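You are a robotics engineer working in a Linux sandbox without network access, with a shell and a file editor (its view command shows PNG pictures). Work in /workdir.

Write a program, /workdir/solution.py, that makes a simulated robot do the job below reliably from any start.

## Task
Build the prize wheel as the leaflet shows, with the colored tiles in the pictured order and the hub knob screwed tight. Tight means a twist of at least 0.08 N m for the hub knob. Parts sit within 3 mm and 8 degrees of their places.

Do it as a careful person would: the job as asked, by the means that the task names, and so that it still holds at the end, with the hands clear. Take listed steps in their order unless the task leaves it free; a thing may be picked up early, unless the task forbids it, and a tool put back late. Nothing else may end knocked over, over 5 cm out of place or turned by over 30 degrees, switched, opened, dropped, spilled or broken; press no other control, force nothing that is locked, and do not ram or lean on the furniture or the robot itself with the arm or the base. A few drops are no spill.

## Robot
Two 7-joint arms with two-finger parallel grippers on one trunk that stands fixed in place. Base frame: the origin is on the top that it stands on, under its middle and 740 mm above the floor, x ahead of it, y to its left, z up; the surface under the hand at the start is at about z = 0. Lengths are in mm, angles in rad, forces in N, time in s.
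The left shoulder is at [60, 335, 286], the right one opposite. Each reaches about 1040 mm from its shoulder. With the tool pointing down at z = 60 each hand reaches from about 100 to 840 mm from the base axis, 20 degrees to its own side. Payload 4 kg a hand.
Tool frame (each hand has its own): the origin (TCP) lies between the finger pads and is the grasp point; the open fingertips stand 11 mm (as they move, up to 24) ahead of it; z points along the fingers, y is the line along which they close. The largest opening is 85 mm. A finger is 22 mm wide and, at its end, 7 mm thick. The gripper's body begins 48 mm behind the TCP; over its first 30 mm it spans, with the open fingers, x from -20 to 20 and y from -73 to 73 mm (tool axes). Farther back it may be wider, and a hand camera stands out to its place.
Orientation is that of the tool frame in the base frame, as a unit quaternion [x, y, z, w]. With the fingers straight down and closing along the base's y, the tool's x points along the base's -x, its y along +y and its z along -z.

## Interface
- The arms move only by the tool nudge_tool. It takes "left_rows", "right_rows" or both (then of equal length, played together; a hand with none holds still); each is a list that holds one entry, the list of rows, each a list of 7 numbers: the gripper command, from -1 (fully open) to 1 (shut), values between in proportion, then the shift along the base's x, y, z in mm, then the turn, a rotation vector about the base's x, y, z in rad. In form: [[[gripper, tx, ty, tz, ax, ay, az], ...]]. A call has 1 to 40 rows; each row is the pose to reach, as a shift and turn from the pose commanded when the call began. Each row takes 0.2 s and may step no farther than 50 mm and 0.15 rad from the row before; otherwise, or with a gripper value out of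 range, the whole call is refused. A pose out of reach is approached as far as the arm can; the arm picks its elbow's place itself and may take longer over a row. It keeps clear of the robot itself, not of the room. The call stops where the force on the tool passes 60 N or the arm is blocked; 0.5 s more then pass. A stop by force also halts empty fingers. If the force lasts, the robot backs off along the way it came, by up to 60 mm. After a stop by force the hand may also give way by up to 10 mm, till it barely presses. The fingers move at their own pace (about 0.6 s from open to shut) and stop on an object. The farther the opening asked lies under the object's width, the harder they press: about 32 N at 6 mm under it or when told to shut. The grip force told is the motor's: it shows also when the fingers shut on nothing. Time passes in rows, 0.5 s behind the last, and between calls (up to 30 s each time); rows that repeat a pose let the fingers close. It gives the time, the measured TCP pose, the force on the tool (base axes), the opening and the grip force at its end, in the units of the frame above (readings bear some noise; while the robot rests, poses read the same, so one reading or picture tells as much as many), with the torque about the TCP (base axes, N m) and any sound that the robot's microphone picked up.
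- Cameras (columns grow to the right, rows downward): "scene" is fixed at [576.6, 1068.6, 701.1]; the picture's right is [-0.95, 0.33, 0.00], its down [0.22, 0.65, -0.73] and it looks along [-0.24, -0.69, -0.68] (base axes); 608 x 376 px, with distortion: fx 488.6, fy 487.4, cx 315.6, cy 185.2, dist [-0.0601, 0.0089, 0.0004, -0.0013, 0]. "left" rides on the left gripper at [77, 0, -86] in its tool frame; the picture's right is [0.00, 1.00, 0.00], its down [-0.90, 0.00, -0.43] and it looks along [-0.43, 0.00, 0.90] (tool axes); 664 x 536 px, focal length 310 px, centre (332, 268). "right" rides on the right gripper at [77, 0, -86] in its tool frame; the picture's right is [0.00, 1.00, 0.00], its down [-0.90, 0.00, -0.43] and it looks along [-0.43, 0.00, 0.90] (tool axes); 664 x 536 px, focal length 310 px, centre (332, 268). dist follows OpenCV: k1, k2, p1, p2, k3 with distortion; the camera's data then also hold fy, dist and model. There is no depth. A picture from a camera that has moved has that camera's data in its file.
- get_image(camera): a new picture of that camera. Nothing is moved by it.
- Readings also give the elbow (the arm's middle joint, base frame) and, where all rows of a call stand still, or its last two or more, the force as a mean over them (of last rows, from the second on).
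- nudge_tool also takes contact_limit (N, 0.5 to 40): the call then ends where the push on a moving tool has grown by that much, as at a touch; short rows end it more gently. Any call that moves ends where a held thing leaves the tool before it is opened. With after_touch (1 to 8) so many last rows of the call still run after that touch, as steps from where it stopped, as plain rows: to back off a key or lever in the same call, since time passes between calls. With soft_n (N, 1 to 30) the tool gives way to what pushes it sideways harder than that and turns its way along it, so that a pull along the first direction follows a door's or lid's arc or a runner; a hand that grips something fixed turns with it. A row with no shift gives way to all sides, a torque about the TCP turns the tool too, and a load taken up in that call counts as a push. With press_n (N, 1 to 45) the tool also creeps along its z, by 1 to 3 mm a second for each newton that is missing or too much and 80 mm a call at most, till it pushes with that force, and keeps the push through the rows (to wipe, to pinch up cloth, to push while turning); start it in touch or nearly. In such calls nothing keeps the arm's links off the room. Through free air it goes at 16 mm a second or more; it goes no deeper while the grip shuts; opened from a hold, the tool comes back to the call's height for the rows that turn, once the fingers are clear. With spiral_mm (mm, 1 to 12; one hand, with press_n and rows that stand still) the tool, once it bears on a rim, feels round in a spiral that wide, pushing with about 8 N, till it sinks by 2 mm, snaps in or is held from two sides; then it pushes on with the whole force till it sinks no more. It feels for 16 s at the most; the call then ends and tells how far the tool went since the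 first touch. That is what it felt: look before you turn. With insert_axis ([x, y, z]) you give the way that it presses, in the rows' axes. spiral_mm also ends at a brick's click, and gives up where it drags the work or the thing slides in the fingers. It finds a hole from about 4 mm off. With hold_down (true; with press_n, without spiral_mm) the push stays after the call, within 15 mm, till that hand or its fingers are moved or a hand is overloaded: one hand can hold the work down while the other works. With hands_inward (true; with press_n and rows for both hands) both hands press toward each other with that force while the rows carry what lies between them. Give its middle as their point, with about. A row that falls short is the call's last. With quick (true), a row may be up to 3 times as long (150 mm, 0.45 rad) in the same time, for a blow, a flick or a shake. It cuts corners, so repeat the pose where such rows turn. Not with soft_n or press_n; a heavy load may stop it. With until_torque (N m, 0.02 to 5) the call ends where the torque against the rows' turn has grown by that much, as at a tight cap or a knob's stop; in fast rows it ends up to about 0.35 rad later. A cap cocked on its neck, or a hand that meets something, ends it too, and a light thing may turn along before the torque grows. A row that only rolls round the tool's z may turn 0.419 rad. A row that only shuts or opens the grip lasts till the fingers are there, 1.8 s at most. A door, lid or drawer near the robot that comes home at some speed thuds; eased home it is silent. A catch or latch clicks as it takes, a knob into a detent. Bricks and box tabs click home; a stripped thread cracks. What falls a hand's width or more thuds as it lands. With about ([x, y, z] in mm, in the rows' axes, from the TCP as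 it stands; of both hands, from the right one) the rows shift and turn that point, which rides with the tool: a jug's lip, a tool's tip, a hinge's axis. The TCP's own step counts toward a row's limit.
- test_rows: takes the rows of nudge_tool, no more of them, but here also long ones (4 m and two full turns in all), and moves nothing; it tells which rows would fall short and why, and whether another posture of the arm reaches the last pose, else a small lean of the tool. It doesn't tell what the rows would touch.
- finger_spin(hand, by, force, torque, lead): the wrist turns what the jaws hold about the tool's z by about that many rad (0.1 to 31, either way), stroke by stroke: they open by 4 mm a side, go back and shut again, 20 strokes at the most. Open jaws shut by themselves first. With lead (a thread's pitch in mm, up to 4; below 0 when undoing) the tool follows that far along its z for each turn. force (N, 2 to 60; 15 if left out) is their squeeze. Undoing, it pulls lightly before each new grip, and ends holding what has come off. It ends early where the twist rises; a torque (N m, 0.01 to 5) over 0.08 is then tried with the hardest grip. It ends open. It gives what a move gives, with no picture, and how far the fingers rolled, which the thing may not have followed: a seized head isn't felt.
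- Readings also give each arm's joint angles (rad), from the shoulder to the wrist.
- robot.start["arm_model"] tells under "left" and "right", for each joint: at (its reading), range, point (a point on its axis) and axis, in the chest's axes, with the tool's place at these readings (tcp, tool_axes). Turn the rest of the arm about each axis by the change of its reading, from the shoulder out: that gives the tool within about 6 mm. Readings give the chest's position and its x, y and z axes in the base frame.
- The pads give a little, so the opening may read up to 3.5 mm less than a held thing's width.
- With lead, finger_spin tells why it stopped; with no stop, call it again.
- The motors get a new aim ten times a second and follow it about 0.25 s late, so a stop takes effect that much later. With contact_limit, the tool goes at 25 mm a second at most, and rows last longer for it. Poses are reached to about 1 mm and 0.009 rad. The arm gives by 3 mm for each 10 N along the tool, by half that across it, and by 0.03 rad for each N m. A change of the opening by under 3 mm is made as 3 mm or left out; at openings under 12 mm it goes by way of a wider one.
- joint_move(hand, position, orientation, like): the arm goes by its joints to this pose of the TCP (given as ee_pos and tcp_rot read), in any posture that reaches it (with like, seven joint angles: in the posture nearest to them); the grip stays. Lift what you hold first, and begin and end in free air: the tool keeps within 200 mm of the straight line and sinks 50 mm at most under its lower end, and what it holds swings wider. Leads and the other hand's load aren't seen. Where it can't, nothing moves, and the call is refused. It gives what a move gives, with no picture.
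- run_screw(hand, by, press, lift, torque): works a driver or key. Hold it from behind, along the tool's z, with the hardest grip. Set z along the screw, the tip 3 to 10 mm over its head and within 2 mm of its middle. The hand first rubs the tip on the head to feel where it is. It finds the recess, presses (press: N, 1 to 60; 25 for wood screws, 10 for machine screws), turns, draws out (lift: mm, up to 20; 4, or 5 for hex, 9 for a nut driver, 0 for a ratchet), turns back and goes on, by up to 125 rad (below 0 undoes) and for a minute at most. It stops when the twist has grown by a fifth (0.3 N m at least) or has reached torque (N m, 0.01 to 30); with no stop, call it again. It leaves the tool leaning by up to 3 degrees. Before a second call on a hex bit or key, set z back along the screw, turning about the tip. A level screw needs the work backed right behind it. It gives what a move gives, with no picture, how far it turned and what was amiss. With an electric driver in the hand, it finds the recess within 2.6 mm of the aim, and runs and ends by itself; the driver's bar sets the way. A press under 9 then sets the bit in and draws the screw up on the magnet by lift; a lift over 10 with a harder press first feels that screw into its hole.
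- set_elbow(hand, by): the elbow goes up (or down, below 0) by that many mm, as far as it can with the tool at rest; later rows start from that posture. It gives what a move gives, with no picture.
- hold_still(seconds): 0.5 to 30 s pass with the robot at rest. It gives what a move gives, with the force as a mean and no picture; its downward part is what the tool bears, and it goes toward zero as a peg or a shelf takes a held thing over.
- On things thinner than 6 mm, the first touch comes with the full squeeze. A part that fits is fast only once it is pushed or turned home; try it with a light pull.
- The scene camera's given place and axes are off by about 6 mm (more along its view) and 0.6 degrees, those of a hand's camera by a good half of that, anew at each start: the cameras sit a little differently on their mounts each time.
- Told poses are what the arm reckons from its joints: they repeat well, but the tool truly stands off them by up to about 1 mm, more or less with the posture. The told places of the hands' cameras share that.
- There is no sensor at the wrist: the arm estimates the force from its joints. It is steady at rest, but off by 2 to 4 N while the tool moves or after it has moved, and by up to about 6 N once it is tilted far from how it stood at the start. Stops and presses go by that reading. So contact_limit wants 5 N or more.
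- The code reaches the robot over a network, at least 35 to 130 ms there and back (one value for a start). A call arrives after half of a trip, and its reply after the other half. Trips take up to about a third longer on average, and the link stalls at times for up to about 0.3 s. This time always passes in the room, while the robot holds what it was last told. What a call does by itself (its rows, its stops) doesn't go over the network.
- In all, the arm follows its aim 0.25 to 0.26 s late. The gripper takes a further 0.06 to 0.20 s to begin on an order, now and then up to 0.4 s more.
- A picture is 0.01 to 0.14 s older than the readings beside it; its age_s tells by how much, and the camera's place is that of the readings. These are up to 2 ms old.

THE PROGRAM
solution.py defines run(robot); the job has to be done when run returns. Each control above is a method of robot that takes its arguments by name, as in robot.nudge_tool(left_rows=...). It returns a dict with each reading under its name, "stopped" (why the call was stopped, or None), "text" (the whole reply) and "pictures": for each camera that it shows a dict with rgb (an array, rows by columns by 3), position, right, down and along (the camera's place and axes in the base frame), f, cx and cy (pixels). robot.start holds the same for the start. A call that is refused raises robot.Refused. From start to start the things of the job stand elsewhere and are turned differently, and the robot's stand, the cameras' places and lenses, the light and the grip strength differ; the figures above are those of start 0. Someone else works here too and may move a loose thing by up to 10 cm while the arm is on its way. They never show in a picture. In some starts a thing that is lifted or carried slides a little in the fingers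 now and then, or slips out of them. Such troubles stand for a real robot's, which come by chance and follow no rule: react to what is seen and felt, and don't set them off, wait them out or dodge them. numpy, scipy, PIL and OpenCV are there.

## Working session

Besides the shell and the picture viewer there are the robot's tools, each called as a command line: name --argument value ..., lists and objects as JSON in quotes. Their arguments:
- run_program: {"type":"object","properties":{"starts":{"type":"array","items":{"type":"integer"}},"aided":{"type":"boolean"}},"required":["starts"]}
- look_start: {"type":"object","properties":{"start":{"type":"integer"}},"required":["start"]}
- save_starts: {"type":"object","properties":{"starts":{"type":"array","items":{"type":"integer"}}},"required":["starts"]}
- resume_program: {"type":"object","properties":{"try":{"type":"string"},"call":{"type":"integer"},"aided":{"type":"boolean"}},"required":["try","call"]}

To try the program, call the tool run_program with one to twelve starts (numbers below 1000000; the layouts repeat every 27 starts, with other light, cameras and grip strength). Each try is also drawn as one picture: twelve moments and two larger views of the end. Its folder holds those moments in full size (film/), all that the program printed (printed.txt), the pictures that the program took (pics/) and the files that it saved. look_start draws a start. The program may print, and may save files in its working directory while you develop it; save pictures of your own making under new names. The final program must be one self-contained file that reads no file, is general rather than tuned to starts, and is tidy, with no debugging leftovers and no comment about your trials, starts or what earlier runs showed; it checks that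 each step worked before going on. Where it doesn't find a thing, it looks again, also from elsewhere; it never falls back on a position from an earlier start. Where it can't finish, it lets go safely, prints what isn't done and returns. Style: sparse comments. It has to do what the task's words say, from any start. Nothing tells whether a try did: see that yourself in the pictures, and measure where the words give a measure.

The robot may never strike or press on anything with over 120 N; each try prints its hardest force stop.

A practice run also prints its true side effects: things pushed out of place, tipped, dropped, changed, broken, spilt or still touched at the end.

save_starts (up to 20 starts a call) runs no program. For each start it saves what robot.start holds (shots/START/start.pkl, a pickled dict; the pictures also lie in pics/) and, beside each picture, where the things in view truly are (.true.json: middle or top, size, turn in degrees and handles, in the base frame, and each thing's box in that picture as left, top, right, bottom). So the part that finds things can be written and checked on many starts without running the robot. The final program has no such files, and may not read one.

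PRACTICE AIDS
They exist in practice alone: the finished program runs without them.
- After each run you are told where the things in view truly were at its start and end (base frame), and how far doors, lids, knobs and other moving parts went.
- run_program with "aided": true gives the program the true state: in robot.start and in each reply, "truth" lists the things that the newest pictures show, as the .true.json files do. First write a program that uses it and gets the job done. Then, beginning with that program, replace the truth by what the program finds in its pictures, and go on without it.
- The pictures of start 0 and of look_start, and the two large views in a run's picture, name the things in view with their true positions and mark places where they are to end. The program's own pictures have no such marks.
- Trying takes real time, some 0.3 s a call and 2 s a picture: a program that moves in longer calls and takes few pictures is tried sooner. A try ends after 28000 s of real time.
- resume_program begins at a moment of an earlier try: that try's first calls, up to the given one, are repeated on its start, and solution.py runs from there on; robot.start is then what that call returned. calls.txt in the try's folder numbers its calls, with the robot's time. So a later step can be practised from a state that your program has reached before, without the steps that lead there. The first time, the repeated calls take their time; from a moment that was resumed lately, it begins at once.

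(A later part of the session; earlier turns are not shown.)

```bash
cd /workdir/dev && cat e_arm.py f_find.py
```

```text
# ---------------------------------------------------------------- arms

CRUISE, OVERHEAD = 100.0, 320.0  # heights that clear the kit, and the leaflet too


class Trouble(Exception):
    """A step did not work out."""


def hand_down(p, yaw, lean=0.0):
    """The tool pointing down, its camera looking toward yaw; a positive lean raises the camera."""
    return Pose(p, rotm(EZ * yaw) @ np.diag([-1.0, 1, -1]) @ rotm(EY * lean))


class Kinematics:
    def __init__(self, start, hand):
        model = start["arm_model"][hand]
        chest = Pose(start["chest position"], Rot.from_matrix(np.array(start["chest axes"]).T).as_matrix())
        self.zero, self.limits = np.array(model["at"]), np.array(model["range"])
        self.points, self.axes = chest(model["point"]), unit(np.array(model["axis"]) @ chest.R.T)
        self.tool = chest * Pose(model["tcp"], Rot.from_matrix(np.array(model["tool_axes"]).T).as_matrix())
        self.shoulder = np.r_[self.points[0, :2], self.points[1, 2]]
        self.upper = norm(self.points[3] - self.points[1])
        self.fore = norm(self.points[5] - self.points[3])
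        self.hand = norm(self.tool.p - self.points[5])

    def forward(self, q):
        R, t, points, axes = np.eye(3), np.zeros(3), [], []
        for p, a, angle in zip(self.points, self.axes, q - self.zero):
            points.append(R @ p + t)
            axes.append(R @ a)
            S = rotm(a * angle)
            t, R = t + R @ (p - S @ p), R @ S
        return Pose(t, R) * self.tool, np.array(points), np.array(axes)

    def solve(self, pose, margin=0.08):
        """Joint angles for a pose with the elbow up, or None where that is out of reach."""
        wrist = pose.p - self.hand * pose.axis - self.shoulder
        c = (wrist @ wrist - self.upper ** 2 - self.fore ** 2) / (2 * self.upper * self.fore)
        if not np.cos(self.limits[3, 1]) < c < 0.93:
            return None
        bend = np.arccos(c)
        lift = np.arccos(wrist[2] / norm(wrist)) - np.arctan2(self.fore * np.sin(bend), self.upper + self.fore * c)
        q = np.array([heading(wrist) * self.axes[0, 2], lift, 0, bend, 0, max(PI - lift - bend, 0.3), 0])
        at, _, axes = self.forward(q)
        q[6] = np.arctan2(np.cross(at.R[:, 0], pose.R[:, 0]) @ axes[6], at.R[:, 0] @ pose.R[:, 0])
        free = [0, 1, 3, 4, 5, 6]
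        for _ in range(25):
            at, points, axes = self.forward(q)
            error = np.r_[(pose.p - at.p) / 300, rotv(pose.R @ at.R.T)]
            if np.abs(error).max() < 1e-3:
                q = wrap(q)
                room = np.minimum(q - self.limits[:, 0], self.limits[:, 1] - q) * [1, 1, 1, 3, 1, 1, 1]
                return q if room.min() > margin and q[5] > 0.15 else None
            J = np.c_[np.cross(axes, at.p - points) / 300, axes].T[:, free]
            step = np.linalg.solve(J.T @ J + 1e-4 * np.eye(6), J.T @ error)
            q[free] += step / max(1, np.abs(step).max() / 0.4)
        return None


class Arm:
    def __init__(self, robot, hand):
        self.robot, self.name, self.reading = robot, hand, robot.start
        self.kin, self.camera = Kinematics(robot.start, hand), Camera(TOLD_MOUNT)
        self.aim, self.doubt = self.pose, 1.0
        self.opening = 85.0
        self.load, self.held, self.width = None, None, 0.0

    def read(self, what):
        return self.reading[f"{self.name}_{what}"]

    @property
    def pose(self):
        return Pose(self.read("ee_pos"), Rot.from_quat(self.read("tcp_rot")).as_matrix())

    @property
    def gap(self):
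        return self.read("finger_gap")

    @property
    def joints(self):
        return np.array(self.read("joint angles"))

    def observe(self, pose, variance):
        """Blends a measured pose into the commanded one, from which the rows count."""
        if norm(pose.p - self.aim.p) > 2.5 or angle(pose, self.aim) > 0.025:
            self.doubt = 100.0
        gain = self.doubt / (self.doubt + variance)
        self.aim, self.doubt = between(self.aim, pose, gain), (1 - gain) * self.doubt + 0.004

    def view(self, picture):
        return View(picture, self.camera, told_camera(picture) * TOLD_MOUNT.inv(), self.gap)

    def look(self):
        view = self.view(self.robot.get_image(camera=self.name)["pictures"][self.name])
        self.observe(view.tool, 0.1)
        return view

    def call(self, control, **arguments):
        self.reading = getattr(self.robot, control)(**arguments)
        self.aim, self.doubt = self.pose, 0.6
        return self.reading["text"]

    def rows(self, poses):
        aim, grip = self.aim, float(np.clip(1 - self.opening / 42.5, -1, 1))
        return {f"{self.name}_rows": [[[grip, *map(float, p.p - aim.p), *map(float, rotv(p.R @ aim.R.T))]
                                       for p in poses]]}

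    def play(self, poses, **options):
        """One call through the poses; tells whether it was stopped."""
        doubt = self.doubt
        self.call("nudge_tool", **self.rows(poses), **options)
        if not self.reading["stopped"] and "press_n" not in options:
            self.aim, self.doubt = poses[-1], doubt
            self.observe(self.pose, 2.0)
        if self.load and not self.holds():
            raise Trouble(f"the {self.load.name} slipped out")
        return bool(self.reading["stopped"])

    def follow(self, path, stride=40.0, **options):
        """Goes along a list of poses at an even pace, easing in and out; tells whether it was stopped."""
        path = [self.aim, *path]
        cost = [max(norm(b.p - a.p) / stride, angle(a, b) / 0.125, 1e-6) for a, b in zip(path, path[1:])]
        total = np.r_[0, np.cumsum(cost)]
        pace = np.ones(int(np.ceil(total[-1] + 1)))
        pace[[0, -1]] = 0.5
        poses = []
        for s in np.cumsum(pace) / pace.sum() * total[-1]:
            i = min(np.searchsorted(total, s) - 1, len(path) - 2)
            poses.append(between(path[i], path[i + 1], (s - total[i]) / (total[i + 1] - total[i])))
        while poses:
            if norm(poses[0].p - self.aim.p) > 49 or angle(poses[0], self.aim) > 0.148:
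                return True
            count = next((i for i, p in enumerate(poses[:40]) if angle(p, self.aim) > 2.9), 40)
            if self.play(poses[:count], **options):
                return True
            poses = poses[count:]
        return False

    def move(self, pose, stride=40.0, **options):
        return self.follow([pose], stride, **options)

    def press(self, force, rows=5, **options):
        self.play([self.aim] * rows, press_n=force, insert_axis=[0, 0, -1], **options)

    def grip(self, opening):
        self.opening = opening
        self.play([self.aim] * 2)

    def holds(self):
        return self.width - 4.5 < self.gap < self.width + 3

    def above(self, pose, height=CRUISE):
        """The pose, raised until the hand and its load are clear of that height."""
        lowest = pose(hand_shape(30).cloud)[:, 2].min()
        if self.load:
            lowest = min(lowest, (pose * self.held)(self.load.shape.cloud)[:, 2].min())
        return pose.raised(max(height - lowest, 0))

    def route(self, goal, height):
        """Up to the height, across without passing the wrist's stop, and down to the goal."""
        start, end = self.above(self.aim, height), self.above(goal, height)
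        q0, q1 = self.joints, self.kin.solve(goal, 0)
        if q1 is None:
            raise Trouble("a pose is out of reach")
        steps = np.linspace(0, 1, 21)
        chain = [self.kin.forward(q0 + s * (q1 - q0))[0] for s in steps]
        turns = [rotv(p.R @ c.R.T) for p, c in ((start, chain[0]), (end, chain[-1]))]
        path = []
        for s, c in zip(steps, chain):
            R = rotm((1 - s) * turns[0] + s * turns[1]) @ c.R
            pose = Pose(c.p + (1 - s) * (start.p - chain[0].p) + s * (end.p - chain[-1].p),
                        swing(R[:, 2], unit((1 - s) * start.axis + s * end.axis)) @ R)
            pose.p[2] = (1 - s) * start.p[2] + s * end.p[2]
            path.append(self.above(pose, height))
        return [*path, goal]

    def reaches(self, goal, height=CRUISE):
        """Asks the robot, which knows its own body."""
        try:
            return "every row is in reach" in self.robot.test_rows(**self.rows(self.route(goal, height)))["text"]
        except (Trouble, self.robot.Refused):
            return False

    def travel(self, goal, height=CRUISE):
        stopped = self.follow(self.route(goal, height))
        if stopped or norm(self.pose.p - goal.p) > 6 or angle(self.pose, goal) > 0.06:
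            raise Trouble("the arm did not get there")

# ---------------------------------------------------------------- finding things

class Blob:
    """A patch of a part's colours in a view, on a coarse grid."""
    SIZE = np.array([96, 96])

    def __init__(self, view, outline):
        (u, v), radius = cv2.minEnclosingCircle(outline)
        self.view, self.uv, self.radius = view, np.array([u, v]), radius
        self.scale = 48 / (2 * radius + 6)
        self.corner = self.uv - 48 / self.scale
        mask = cv2.drawContours(np.zeros_like(view.unhidden), [outline], 0, 1, -1)
        warp = np.c_[np.eye(2), -self.corner] * self.scale
        self.mask, self.unhidden, table = (cv2.warpAffine(m, warp, (96, 96))
                                           for m in (mask, view.unhidden, view.coloured(["table"])))
        around = cv2.dilate(self.mask, np.ones((13, 13))) & self.unhidden & (1 - self.mask)
        self.on_table = (around & table).sum() > 0.4 * around.sum()

    def sized_like(self, shape, point):
        cam = self.view.cam
        return 0.4 < self.radius * ((point - cam.p) @ cam.axis) / self.view.f / shape.extent < 1.7

    def compare(self, shape, pose):
        """How well the shape's silhouette covers the patch, and the ray on which its origin would do so best."""
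        whole = self.view.silhouette(shape, pose, self.corner, self.scale, self.SIZE)
        seen = whole & self.unhidden
        a, b = cv2.moments(self.mask, True), cv2.moments(seen, True)
        uv = self.view.project(pose.p)
        if not a["m00"] or not b["m00"]:
            return 0.0, self.view.rays(uv)
        shift = np.array([a[m] / a["m00"] - b[m] / b["m00"] for m in ("m10", "m01")]) / self.scale
        overlap = np.count_nonzero(seen & self.mask) / np.count_nonzero(seen | self.mask)
        return overlap * min(1, 1.6 * b["m00"] / whole.sum()), self.view.rays(uv + shift)


def blobs(view, colours):
    mask = cv2.morphologyEx(view.coloured(colours), cv2.MORPH_CLOSE, np.ones((3, 3)))
    outlines, links = cv2.findContours(cv2.morphologyEx(mask, cv2.MORPH_OPEN, np.ones((3, 3))),
                                       cv2.RETR_CCOMP, cv2.CHAIN_APPROX_SIMPLE)
    return [o for i, o in enumerate(outlines) if links[0, i, 3] < 0 and cv2.contourArea(o) > 14]


def meet(views, rays, z):
    """The point nearest to the rays; a single ray is cut at the height z."""
    across = [np.eye(3) - np.outer(d, d) for d in rays]
    level = 1e-4 * np.outer(EZ, EZ)
    return np.linalg.solve(sum(across) + level, sum(m @ v.cam.p for m, v in zip(across, views)) + level @ EZ * z)


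def cover(group, shape, pose, rounds):
    for _ in range(rounds):
        rays = [blob.compare(shape, pose)[1] for blob in group]
        pose = Pose(meet([blob.view for blob in group], rays, pose.p[2]), pose.R)
    pose.overlap = float(np.mean([blob.compare(shape, pose)[0] for blob in group]))
    return pose


def blob_groups(views, part):
    """Patches of a fitting size, one from each view, with the point at which their rays meet."""
    for colours in part.colours:
        found = [[(v, o, v.rays(cv2.minEnclosingCircle(o)[0])) for o in blobs(v, colours)] for v in views]
        for group in product(*found):
            _, outlines, rays = zip(*group)
            point = meet(views, rays, part.level + part.shape.middle[2])
            miss = max(norm(np.cross(point - v.cam.p, d)) for v, d in zip(views, rays))
            ahead = all((point - v.cam.p) @ d > 40 for v, d in zip(views, rays))
            if ahead and miss < 2 + 0.25 * part.shape.extent and -12 < point[2] < 115 and norm(point) < 1150:
                group = [Blob(v, o) for v, o in zip(views, outlines)]
                if all(blob.sized_like(part.shape, point) for blob in group):
                    yield group, point


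def sightings(views, part, others=()):
    """Poses at which the part may be, the likeliest first. One view alone takes it to lie at its usual height."""
    shape, found = part.shape, []
    sigma = [5, 5, 0.5, 0, 0, 0.2] if len(views) == 1 else [4, 4, 4, 0.2, 0.2, 0.2]
    for group, point in blob_groups(views, part):
        tried = [cover(group, shape, Pose(point - R @ shape.middle, R), 2) for R in part.rests]
        tried = [cover(group, shape, pose, 2) for pose in tried[:1] + sorted(tried[1:], key=lambda p: -p.overlap)[:6]]
        fits = []
        for pose in tried:
            if pose.overlap > 0.35:
                fits.append(cover(group, shape, fit(views, shape, pose, sigma, COARSE[1:], others), 0))
        if fits:
            found.append(max(fits, key=merit))
            found[-1].on_table = group[0].on_table
    return sorted((pose for pose in found if pose.overlap > 0.4), key=merit, reverse=True)


def merit(pose):
    return pose.overlap + pose.support
```

```bash
cd /workdir/dev && cat g_job.py
```

```text
# ---------------------------------------------------------------- the parts

@dataclass(eq=False)
class Part:
    name: str
    shape: Shape
    colours: list  # sets of colours to look for
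    rests: list  # orientations in which it may lie
    level: float = 0.0  # height of its origin when it stands on the table
    turns: int = 1  # how many turns about its axis look alike; 0 for a round part
    flips: bool = False  # whether it is the same either way up
    grips: list = ()
    base: "Part" = None
    seat: Pose = None  # in the frame of the base
    entry: float = 0.0  # how far above the seat it may first meet the base
    drop: float = 0.0  # how far above the seat the fingers may let go
    push: float = 0.0  # with which the fingertips press it home
    pose: Pose = None
    sure: bool = False  # measured from nearby, and not missed since
    done: bool = False

    def alike(self, pose):
        return [pose * flat(0, 0, 0, a) for a in np.arange(self.turns or 12) * 2 * PI / (self.turns or 12)]


@dataclass(eq=False)
class Grip:
    cost: float
    tool: Pose  # in the frame of the part
    width: float

    @property
    def opening(self):
        return min(self.width + 11, 85)


def spun(count, period=2 * PI, tip=np.zeros(3)):
    return [rotm(EZ * period * k / count) @ rotm(tip) for k in range(count)]


def tumbled(most):
    """Orientations of a round part, its axis up to that many degrees off the vertical."""
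    return [R for tilt in np.radians(np.arange(0, most + 1, 22.5))
            for R in spun(max(1, round(16 * np.sin(tilt))), tip=EY * tilt)]


def grips(width, pinch, depths, spins, most_lean, cost=0.0):
    """The pinch point lies at a depth behind the fingertips; a leaning pad may also take it near its corner."""
    found = []
    for spin, lean, depth in product(spins, range(-most_lean, most_lean + 1, 5), depths):
        tool = hand_down(pinch, np.radians(spin), np.radians(lean))
        for aside in (0, -5.5, 5.5) if abs(lean) >= 10 else (0,):
            found.append(Grip(cost + abs(lean) / 6 + (depths[0] - depth) / 2 + abs(aside) / 3,
                              tool * Pose((aside, 0, depth - tip_reach(width))), width))
    return found


WOOD, TEAL = ("wood", "brown", "orange", "yellow"), ("teal", "dark teal")


def kit():
    around = range(0, 360, 30)
    foot = Part("foot", FOOT, [("black",)], spun(24), done=True)
    bearing = Part("bearing", BEARING, [("white", "black")], tumbled(90), 3.5, 0, True,
                   grips(22, (0, 0, 0), [2.6, 1.4], around, 90), foot, flat(0, 0, FOOT_TOP + 3.5),
                   entry=AXLE_TOP - FOOT_TOP, drop=SHOULDER - FOOT_TOP + 3, push=45)
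    wheel = Part("wheel", WHEEL, [WOOD + TILE_ORDER + TEAL + ("white",)], spun(6, PI / 3), 0, 6, False,
                 grips(34, (0, 0, 22), [9], around, 0), foot, flat(0, 0, FOOT_TOP + 7), entry=AXLE_TOP - FOOT_TOP - 7)
    tile_grips = grips(49, (0, 0, 3), [3.3], [90, 270], 45) + grips(80.4, (14, 0, 2), [4, 2], [0, 180], 50, 4)
    tiles = [Part(f"{colour} tile", TILE, [(colour,)], spun(24), 6.5, 1, True, tile_grips, wheel,
                  flat(*polar(TILE_CIRCLE, a, POCKET_FLOOR + 6.5), a), entry=5.5)
             for colour, a in zip(TILE_ORDER, np.radians(range(30, 360, 60)))]
    peg_grips = grips(9.6, (0, 0, 14), [7, 3], around, 90)
    pegs = [Part("peg", PEG, [("yellow",), WOOD], tumbled(180), 19, 0, False, peg_grips, wheel,
                 flat(*at, POCKET_FLOOR + 19), entry=12, drop=8, push=20) for at in polygon(SOCKET_CIRCLE, 6)]
    washer = Part("washer", WASHER, [("white",)], tumbled(90), 2, 0, True, grips(26, (0, 0, 0), [3.5, 1.2], around, 90),
                  wheel, flat(0, 0, HUB_TOP + 2), entry=16, drop=8)
    knob = Part("knob", KNOB, [TEAL], tumbled(180), 13, 0, False, grips(29.6, (0, 0, 6), [7, 3], around, 180),
                wheel, flat(0, 0, HUB_TOP + 17), entry=12, drop=10)
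    post = Part("post", POST, [("brown",), WOOD], spun(6, PI / 2) + spun(12, PI, EY * PI / 2), 40, 4, True,
                grips(14, (0, 0, 17), [9, 4], range(0, 360, 90), 90), foot, flat(POST_HOLE, 0, FOOT_TOP + 28),
                entry=12, drop=8, push=30)
    pointer = Part("pointer", POINTER, [("red",), ("red", "pink")], spun(24), 6, 1, True,
                   grips(24, (0, 0, 0), [4, 2], [0, 180], 45), post, flat(0, 0, 34), entry=12, drop=8, push=30)
    return foot, bearing, wheel, tiles, pegs, washer, knob, post, pointer


# ---------------------------------------------------------------- the bench

class Bench:
    """Keeps track of where the things are."""

    def __init__(self, robot):
        self.robot = robot
        self.arm, self.idle = Arm(robot, "left"), Arm(robot, "right")
        (self.foot, self.bearing, self.wheel, self.tiles, self.pegs,
         self.washer, self.knob, self.post, self.pointer) = kit()
        self.rack = Part("rack", LONG_RACK, [WOOD + TEAL + ("white", "black")], spun(24))
        self.stand = Part("stand", SHORT_RACK, [WOOD + ("red",)], spun(12, PI), turns=2)
        self.steps = [self.bearing, self.wheel, *self.tiles, *self.pegs, self.washer, self.knob, self.post, self.pointer]
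        self.things = [self.foot, self.rack, self.stand, *self.steps]
        self.scene_camera = Camera(Pose())
        self.overviews, self.ground = [], []

    @property
    def arms(self):
        return self.arm, self.idle

    def scene(self, reply=None):
        picture = (reply or self.robot.get_image(camera="scene"))["pictures"]["scene"]
        return View(picture, self.scene_camera, told_camera(picture))

    def others(self, part, near, reach=150):
        return [(t.shape, t.pose) for t in self.things if t is not part and t is not self.arm.load
                and t.pose and norm(t.pose.p - near) < reach + t.shape.radius]

    def occluders(self, part, views):
        found = self.others(part, part.pose.p)
        return found + [(self.arm.load.shape, v.tool * self.arm.held) for v in views[-1:] if self.arm.load]

    def put(self, part, pose):
        """Notes a new pose, for the part and for what sits on it."""
        for t in self.steps:
            if t.done and t.base is part:
                self.put(t, t.pose.shifted(pose.p - part.pose.p) if t is self.wheel else pose * part.pose.inv() * t.pose)
        part.pose = pose

    def accept(self, part, pose, views):
        """Notes a measured pose: of those that look alike, the one that fits what was known."""
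        if part.flips and pose.axis[2] < 0:
            pose = pose * Pose(R=rotm(EX * PI))
        if pose.tilt < (0.12 if not part.turns else 0.035):
            pose = pose.levelled()
        known = part.pose or pose
        if not part.turns:
            pose = Pose(pose.p, swing(known.axis, pose.axis) @ known.R)
        pose = min(part.alike(pose), key=lambda p: angle(p, known) - self.tiles_seen(part, p, views))
        if part is self.wheel and part.done and norm(pose.p - known.p) > 4:
            self.put(self.foot, self.foot.pose.shifted((pose.p - known.p) * [1, 1, 0]))
            self.foot.sure = False
        self.put(part, pose)
        part.sure = True

    def tiles_seen(self, part, pose, views):
        """How many of the part's tiles show their colour where they would be."""
        spots = [(0, y, 6.5) for y in (-22, 22)] + [(x, y, 6.5) for x in (-16, 16) for y in (-9, 9)]
        count = 0
        for tile in self.tiles:
            if tile.done and tile.base is part:
                count += views[-1].shows((pose * tile.seat)(spots), tile.colours[0]) > 0.4
        return 4 * count

    def inside(self, point):
        """How far a point lies within the area over which the kit was laid out."""
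        if len(self.ground) < 3:
            return -1000.0
        return cv2.pointPolygonTest(cv2.convexHull(np.float32(self.ground)), tuple(map(float, point[:2])), True)

    def spotted(self, views, part):
        found = [pose for view in views for pose in sightings([view], part)
                 if pose.on_table or self.inside(pose.p) > -60]
        return sorted(found, key=merit, reverse=True)

    def scan(self, near):
        """Wide views from above the places known to be free, the nearest first."""
        yield self.scene()
        spots = self.ground or [arm.aim.p[:2] for arm in self.arms]
        for turn in (0, 2.2, -2.2):
            visited = []
            for spot in sorted(spots, key=lambda s: norm(s - near[:2])):
                arm = self.arm if self.ground else min(self.arms, key=lambda a: norm(a.aim.p[:2] - spot))
                away = spot - arm.kin.shoulder[:2]
                tool = hand_down([*(spot + unit(away) * max(280 - norm(away), 0)), OVERHEAD + 25], heading(away) + PI + turn)
                if all(norm(spot - other) > 170 for other in visited) and arm.reaches(tool, OVERHEAD):
                    visited.append(spot)
                    arm.travel(tool, OVERHEAD)
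                    yield arm.look()

    def sight(self, part):
        """Finds roughly where a thing stands."""
        views, scan = self.overviews, self.scan(self.foot.pose.p if self.foot.pose else np.zeros(3))
        while True:
            found = [pose for pose in self.spotted(views, part) if pose.overlap > 0.7 and pose.support > 0.33]
            if found:
                part.pose = found[0]
                self.ground.append(part.pose.p[:2])
                return
            views = [next(scan, None)]
            if not views[0]:
                raise Trouble(f"the {part.name} is not to be seen")
            self.overviews += views

    def stereo(self, point, turn=0.0, height=135):
        """Two views of the point from side by side."""
        arm = self.arm
        facing = heading(-arm.aim.R[:, 0]) + turn
        for lean, off_axis, turn in product((0, -0.35, -0.6), (0.25, 0.42, 0.03), np.radians(sorted(range(-180, 180, 30), key=abs))):
            tool = hand_down((0, 0, height), facing + turn, lean)
            eye, ray = tool(TOLD_MOUNT.p), tool.R @ (-np.sin(off_axis), 0, np.cos(off_axis))
            tool = arm.above(tool.shifted((point - eye - ray * (point[2] - eye[2]) / ray[2]) * [1, 1, 0]))
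            pair = sorted((tool.shifted(side * 50 * tool.R[:, 1]) for side in (-1, 1)), key=lambda p: norm(p.p - arm.aim.p))
            if all(arm.kin.solve(p) is not None and self.inside(p.p) > -130 for p in pair) and all(map(arm.reaches, pair)):
                arm.opening = arm.opening if arm.load else 85
                return [arm.travel(p) or arm.look() for p in pair]
        return []

    def recognise(self, part, views):
        """Looks for a part in a pair of close views and notes its pose."""
        if not views:
            return False
        if part.shape.extent > 60:
            others = self.others(part, views[0].tool.p, 300)
            found = [fit(views, part.shape, pose, [5, 5, 2, 0.05, 0.05, 0.2], COARSE, others)
                     for pose in self.spotted(views, part)[:3] if pose.overlap > 0.55]
            found.sort(key=lambda p: -p.support)
        else:
            found = sightings(views, part)
        taken = [t.pose.p for t in self.steps if t is not part and t.shape is part.shape and t.sure]
        for pose in found:
            if pose.support > 0.4 and all(norm(pose.p - p) > 8 for p in taken):
                self.accept(part, pose, views)
                return True
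        return False

    def confirm(self, part, views):
        """Measures a part that should be about where it was; tells whether it is."""
        others, last = self.occluders(part, views), part.pose
        tip = 0.15 if last.tilt > 0.05 else 0.01
        sigma = [5, 5, 0.8, tip, tip, 0.15 * bool(part.turns)]
        pose = best(fit(views, part.shape, last, sigma, spans, others, last.R) for spans in (FINE, COARSE))
        if part is self.wheel and pose.support < 0.8:
            pose = best(fit(views, WHEEL, pose * flat(0, 0, 0, a), sigma, COARSE[2:], others, pose.R) for a in SIXTH)
        newest = fit(views[-1:], part.shape, pose, [0.3] * 3 + [0] * 3, (1.5,), others)
        note("confirm", part, pose, newest.support)
        part.sure = min(pose.support, newest.support) > 0.4
        if part.sure:
            self.accept(part, pose, views)
        return part.sure

    def locate(self, part):
        """Makes sure of a part: first where it was, then further afield."""
        near = part.pose.p
        for turn in (0, PI / 2):
            views = [] if part.sure else self.stereo(part.pose(part.shape.middle), turn)
            if part.sure or part.done and views and self.confirm(part, views) or self.recognise(part, views):
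                return
        tried = []
        for view in self.scan(near):
            for pose in self.spotted([view], part)[:3]:
                if all(norm(pose.p - p) > 50 for p in tried):
                    tried.append(pose.p)
                    if self.recognise(part, self.stereo(pose.p)):
                        return
        raise Trouble(f"the {part.name} is not to be seen")

    def park(self, arm):
        side = np.sign(arm.kin.shoulder[1])
        spot = np.array([*self.ground[1], 220]) if arm is self.arm else np.array([260, 250 * side, OVERHEAD + 30])
        arm.travel(hand_down(spot, heading(spot - arm.kin.shoulder) + PI), CRUISE if arm is self.arm else OVERHEAD)

    def calibrate(self):
        """Fits the hand camera's mount on the wheel, seen from three sides."""
        arm, wheel, height = self.arm, self.wheel, OVERHEAD
        calibrate(arm.camera, [arm.view(self.robot.start["pictures"][arm.name])], spans=(14, 10, *COARSE))
        for _ in range(4):
            mount, views = arm.camera.mount, []
            inward = heading(arm.kin.shoulder - wheel.pose.p)
            for turn in sorted((-2, 0, 2), key=lambda t: t * np.sign(arm.joints[6])):
                arm.travel(hand_down([*wheel.pose.p[:2], 135], inward + turn), height)
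                views.append(arm.look())
                height = CRUISE
            if self.recognise(wheel, views[-1:]):
                wheel.pose, support = calibrate(arm.camera, views, WHEEL, wheel.pose, COARSE + (1.5,))
                note("calibrated", wheel, support, arm.camera.mount.p)
                if support > 0.72:
                    return
                arm.camera.mount = mount
            else:
                wheel.sure = False
                self.locate(wheel)
        raise Trouble("the hand's camera can't be measured")

    def survey(self):
        start = self.robot.start
        self.overviews = [self.scene(start), *(arm.view(start["pictures"][arm.name]) for arm in self.arms)]
        self.sight(self.foot)
        self.arm, self.idle = sorted(self.arms, key=lambda a: norm(a.kin.shoulder - self.foot.pose.p))
        self.park(self.idle)
        self.sight(self.wheel)
        self.calibrate()
        self.overviews.append(self.scene())
        for part in (self.rack, self.stand, *self.tiles):
            self.sight(part)
        self.locate(self.rack)
        self.ground += [p[:2] for p in self.rack.pose([(x, 20, 0) for x in (-120, 120)])]
        for peg, slot in zip(self.pegs, PEG_SLOTS):
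            peg.pose, peg.sure = self.rack.pose * flat(*slot, 8 + peg.level), True
        for part, stud in zip((self.bearing, self.washer, self.knob), STUDS):
            part.pose = self.rack.pose * flat(*stud, 15 + part.level)
        for part in (self.post, self.pointer):
            part.pose = self.stand.pose.raised(16)
        for group in ((self.washer, self.bearing, self.knob), (self.stand, self.post, self.pointer), self.tiles):
            for part in group:
                if not part.sure:
                    views = self.stereo(part.pose.p)
                    for other in group:
                        if not other.sure and norm(other.pose.p - part.pose.p) < 120:
                            self.recognise(other, views)
        self.foot.done = False
        self.locate(self.foot)
        self.foot.done = True


# ---------------------------------------------------------------- the job

class Job(Bench):
    def awkwardness(self, part, tool, width, opening):
        """What it costs to have the hand there, and the angle of its last joint; None where it can't be."""
        arm, lean = self.arm, PI - tool.tilt
        if lean > 1.15 or lean > 0.55 and self.inside(tool.p - 300 * tool.axis) < -60:
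            return None
        q = arm.kin.solve(tool)
        if q is None or arm.kin.solve(arm.above(tool)) is None:
            return None
        others = self.others(part, tool.p, 150 + 200 * lean) + [(ARM_BASE, Pose(a.kin.shoulder)) for a in self.arms]
        shut, wide = hand_shape(round(width)), hand_shape(round(opening))
        room = min(clearance(wide, tool.raised(2), others, 4), 2 + clearance(shut, tool, others, 2))
        if room < 0.3 or clearance(shut, tool, others, 2) < 0.15:
            return None
        return 1.5 * (4 - room) + 3 * lean ** 2 + 5 * max(abs(q[6]) - 2.6, 0), q[6]

    def plan(self, part, goals, most_lean=PI):
        """The best grip that can both take the part and bring it to one of the goals."""
        queue = [(grip.cost, i, "own", 0) for i, grip in enumerate(part.grips) if PI - grip.tool.tilt < most_lean + 0.01]
        heapify(queue)
        known, asked = {}, 0
        while queue and asked < 12:
            cost, i, stage, wrist = heappop(queue)
            grip = part.grips[i]
            if stage == "own":
                here = self.awkwardness(part, part.pose * grip.tool, grip.width, grip.opening)
                if here:
                    heappush(queue, (cost + here[0] + 0.2 * abs(here[1] - self.arm.joints[6]), i, "taken", here[1]))
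            elif stage == "taken":
                costs = []
                for tool in (goal * grip.tool for goal in goals):
                    key = tuple(np.round(np.r_[tool.p, 50 * tool.R.ravel()] + 0.137))
                    if key not in known:
                        known[key] = self.awkwardness(part, tool, grip.width, min(grip.width + 5, 85))
                    costs += [known[key][0] + 0.2 * abs(known[key][1] - wrist)] if known[key] else []
                if costs:
                    heappush(queue, (cost + min(costs), i, "brought", 0))
            elif self.arm.reaches(part.pose * grip.tool):
                note("plan", part, cost, grip.tool, grip.width)
                return grip
            else:
                asked += 1
        return None

    def best_goal(self, goals, drop):
        arm, ranked = self.arm, []
        for goal in goals:
            there = self.awkwardness(arm.load, (goal * arm.held.inv()).raised(drop + 1.5), arm.width, min(arm.width + 5, 85))
            if there:
                ranked.append((there[0] + 0.4 * abs(there[1] - arm.joints[6]), goal))
        for _, goal in sorted(ranked, key=lambda r: r[0])[:6]:
            if arm.reaches(goal * arm.held.inv()):
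                return goal
        return None

    def seats(self, part):
        if part in (self.wheel, self.pointer):
            return [Pose((part.base.pose * part.seat).p, rotm(EZ * self.heading_of(part)))]
        return part.alike(part.base.pose * part.seat)

    def heading_of(self, part):
        base = part.base
        return min((p.yaw for p in base.alike(base.pose)), key=lambda yaw: abs(wrap(yaw - self.foot.pose.yaw)))

    def seat(self, part):
        return min(self.seats(part), key=lambda s: angle(s, part.pose))

    def free_spots(self, part):
        """Bare places on the table that the arm reaches with ease, the best first."""
        low, high = np.min(self.ground, 0), np.max(self.ground, 0)
        spots = []
        for x, y in product(np.arange(low[0], high[0] + 1, 20), np.arange(low[1], high[1] + 1, 20)):
            spots.append(np.array([x, y, 0.0]))
        ranked = []
        for p in [np.r_[self.ground[1], 0], *spots]:
            if self.inside(p) > -1 and 280 < norm((p - self.arm.kin.shoulder)[:2]) < 640:
                room = min([s.distance(at.inv()([p + EZ * (at.p[2] + 3)])) for s, at in self.others(part, p)] + [150])
                if room > part.shape.extent + 8:
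                    ranked.append((norm(p - part.pose.p) - 8 * min(room, part.shape.extent + 70), p))
        return [p for _, p in sorted(ranked, key=lambda r: r[0])]

    def resting(self, part, spot, tilt):
        """The poses in which a part lies at a spot with its axis tilted that much."""
        poses = [Pose(spot, R) for R in spun(12, tip=EY * tilt)]
        if tilt:
            poses = [pose for p in poses for pose in part.alike(p)]
        return [p.raised(-p(part.shape.cloud)[:, 2].min()) for p in poses]

    # ------------------------------------------------------------ handling

    def reach_for(self, part, grip):
        """Closes the fingers on a part, looking twice on the way."""
        arm, views = self.arm, []
        arm.opening = grip.opening
        for approach in (arm.above, lambda tool: tool.raised(32)):
            (arm.move if views else arm.travel)(approach(part.pose * grip.tool))
            views.append(arm.look())
            was = part.pose
            if not self.confirm(part, views) or angle(was, part.pose) > 0.3:
                raise Trouble(f"the {part.name} is not where it was")
        tool = part.pose * grip.tool
        arm.follow([tool.raised(22), tool], 5, contact_limit=7)
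        if arm.pose.p[2] > tool.p[2] + 2.5:
            part.sure = False
            raise Trouble(f"something is in the way of the {part.name}")
        arm.width = grip.width
        arm.grip(0)
        if not arm.holds():
            part.sure = False
            arm.grip(grip.opening)
            raise Trouble(f"the fingers missed the {part.name}")
        arm.load, arm.held = part, grip.tool.inv()

    def pick(self, part, grip):
        self.reach_for(part, grip)
        self.arm.move(self.arm.aim.raised(30), 10)

    def feel_hold(self, view):
        """Measures how the load sits between the pads."""
        arm, part = self.arm, self.arm.load
        sigma = [1.5, 0.2, 1.5, 0.005, 0.1, 0.03 * bool(part.turns)]
        pose = best(fit([view], part.shape, view.tool * arm.held, sigma, spans, axes=view.tool.R) for spans in (FINE, COARSE))
        if part is self.wheel and pose.support < 0.8:
            pose = best(fit([view], WHEEL, pose * flat(0, 0, 0, a), sigma, COARSE[2:], axes=view.tool.R) for a in SIXTH)
        held = view.tool.inv() * pose
        note("held", part, pose, held.p - arm.held.p, np.degrees(rotv(held.R @ arm.held.R.T)))
        if pose.support > 0.3:
            arm.held = held if angle(held, arm.held) > 0.06 or part.shape.extent > 25 else Pose(held.p, arm.held.R)

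    def release(self):
        arm, part = self.arm, self.arm.load
        part.pose, part.sure, arm.load = arm.pose * arm.held, False, None
        arm.grip(min(arm.width + 5, 85))
        arm.move(arm.aim.raised(25), 10)

    def set_down(self, choices):
        """Lays the load in the first of the choices of poses that the arm can reach."""
        arm = self.arm
        goal = next(filter(None, (self.best_goal(goals, 6) for goals in choices)), None)
        if not goal:
            raise Trouble(f"there is no way to set the {arm.load.name} down")
        tool = goal * arm.held.inv()
        arm.travel(tool.raised(20))
        arm.move(tool.raised(-1), 4, contact_limit=6)
        self.release()

    def shift(self, part):
        """Sets a part down at a free spot, nearer to upright or within easier reach."""
        for tilt, spot in product((0, PI / 2)[:1 + (part.pose.tilt > 1.9)], self.free_spots(part)[:30:10]):
            goals = self.resting(part, spot, tilt)
            grip = self.plan(part, [goal.raised(min(part.drop, 7)) for goal in goals])
            if grip:
                self.pick(part, grip)
                return self.set_down([goals])
        part.sure = False
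        raise Trouble(f"the {part.name} can't be taken up")

    def insert(self, part):
        """Brings the load over its seat and down, as far as it goes with ease."""
        arm = self.arm
        seat = self.best_goal(self.seats(part), part.drop)
        if not seat:
            raise Trouble(f"there is no way to bring the {part.name} to its place")
        arm.travel((seat * arm.held.inv()).raised(part.entry + 16))
        for attempt in range(5):
            view = arm.look()
            self.feel_hold(view)
            if part is not self.wheel and not self.confirm(part.base, [view]):
                raise Trouble(f"the {part.base.name} is not where it was")
            seat = min(self.seats(part), key=lambda s: angle(s, seat))
            tool = seat * arm.held.inv()
            arm.move(tool.raised(part.entry + 3), 15)
            if attempt:
                arm.move(tool.raised(-2), 4, contact_limit=6)
                note("touch", part, arm.pose.p - tool.p, arm.read("ft_force"))
                if arm.pose.p[2] > tool.p[2] + 1.5:
                    arm.press(8, 4)
                    note("press", part, arm.pose.p - tool.p, arm.read("ft_force"))
                if arm.pose.p[2] < tool.p[2] + part.drop + 2:
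                    return
                arm.look()
                arm.move(tool.raised(part.entry + 6), 10)
        part.base.sure = False
        raise Trouble(f"the {part.name} does not go in")

    def tamp(self, part):
        """Presses a part home with the fingertips, astride the axle where it is on that."""
        arm, seat = self.arm, self.seat(part)
        top = seat(part.shape.cloud)[:, 2].max()
        gap = 12.0 if part is self.bearing else 0.0
        tool = next((t for lean, turn in product(np.radians(range(0, -45, -5)), np.radians(sorted(range(-180, 180, 30), key=abs)))
                     for t in [hand_down([*seat.p[:2], top], heading(-arm.aim.R[:, 0]) + turn, lean)]
                     for t in [t * Pose((9 * (lean < 0), 0, -tip_reach(gap)))]
                     if self.awkwardness(part, t.raised(2), gap, gap)), None)
        if not tool:
            raise Trouble(f"the {part.name} can't be pressed")
        arm.opening = gap
        arm.travel(tool.raised(part.drop + 10), top + part.drop + 3)
        arm.move(tool.raised(-2), 4, contact_limit=6)
        note("tamp touch", part, arm.pose.p - tool.p)
        for f in (10, 20, 30, 38, 45, 45):
            if f <= part.push:
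                arm.press(f, 8)
                note("tamp", part, f, arm.pose.p - tool.p, arm.read("ft_force"))
        arm.grip(30 if gap else 0)
        arm.move(arm.aim.raised(30), 10)

    def screw(self):
        arm = self.arm
        tool = self.seat(self.knob) * arm.held.inv()
        for _ in range(6):
            text = arm.call("finger_spin", hand=arm.name, by=15.0, force=15, torque=0.12, lead=1.0)
            note("spin", self.knob, arm.pose.p - tool.p)
            arm.look()
            if "rose" in text or "tight" in text:
                break
        self.release()

    def check(self, part):
        arm = self.arm
        arm.opening = 70
        arm.move(arm.above(arm.aim, CRUISE + 5))
        view = arm.look()
        if part is not self.wheel:
            self.confirm(part.base, [view])
        seat = self.seat(part)
        part.pose = seat
        self.confirm(part, [view])
        note("seated", part, part.pose.p - seat.p, np.degrees(angle(part.pose, seat)))
        part.done = part.sure and norm(part.pose.p - seat.p) < 2.5 and angle(part.pose, seat) < 0.1

    # ------------------------------------------------------------ the steps

    def advance(self, part):
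        arm = self.arm
        self.locate(part.base)
        if not arm.load:
            self.locate(part)
            if part in (self.wheel, self.post):
                part.pose = min(part.alike(part.pose), key=lambda p: angle(p, self.foot.pose))
            goals = [seat.raised(part.drop) for seat in self.seats(part)]
            grip = self.plan(part, goals, 0 if part is self.knob else 0.45 if part in self.tiles else PI)
            if not grip:
                return self.shift(part)
            self.pick(part, grip)
        self.insert(part)
        if part is self.knob:
            self.screw()
        else:
            self.release()
        if part.push:
            self.tamp(part)
        self.check(part)

    def recover(self):
        arm = self.arm
        if arm.load and not arm.holds():
            part, arm.load = arm.load, None
            part.pose, part.sure = Pose([*arm.pose.p[:2], part.level]), False
        arm.move(arm.above(arm.aim), 15)

    def run(self):
        if not self.ground:
            self.survey()
        for part in self.steps:
            if not part.done:
                checkpoint(self, part)
            for _ in range(6):
                if not part.done:
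                    try:
                        self.advance(part)
                    except Trouble:
                        self.recover()
            if not part.done:
                raise Trouble(f"the {part.name} is not in its place")
        self.park(self.arm)


def run(robot):
    Job(robot).run()
```

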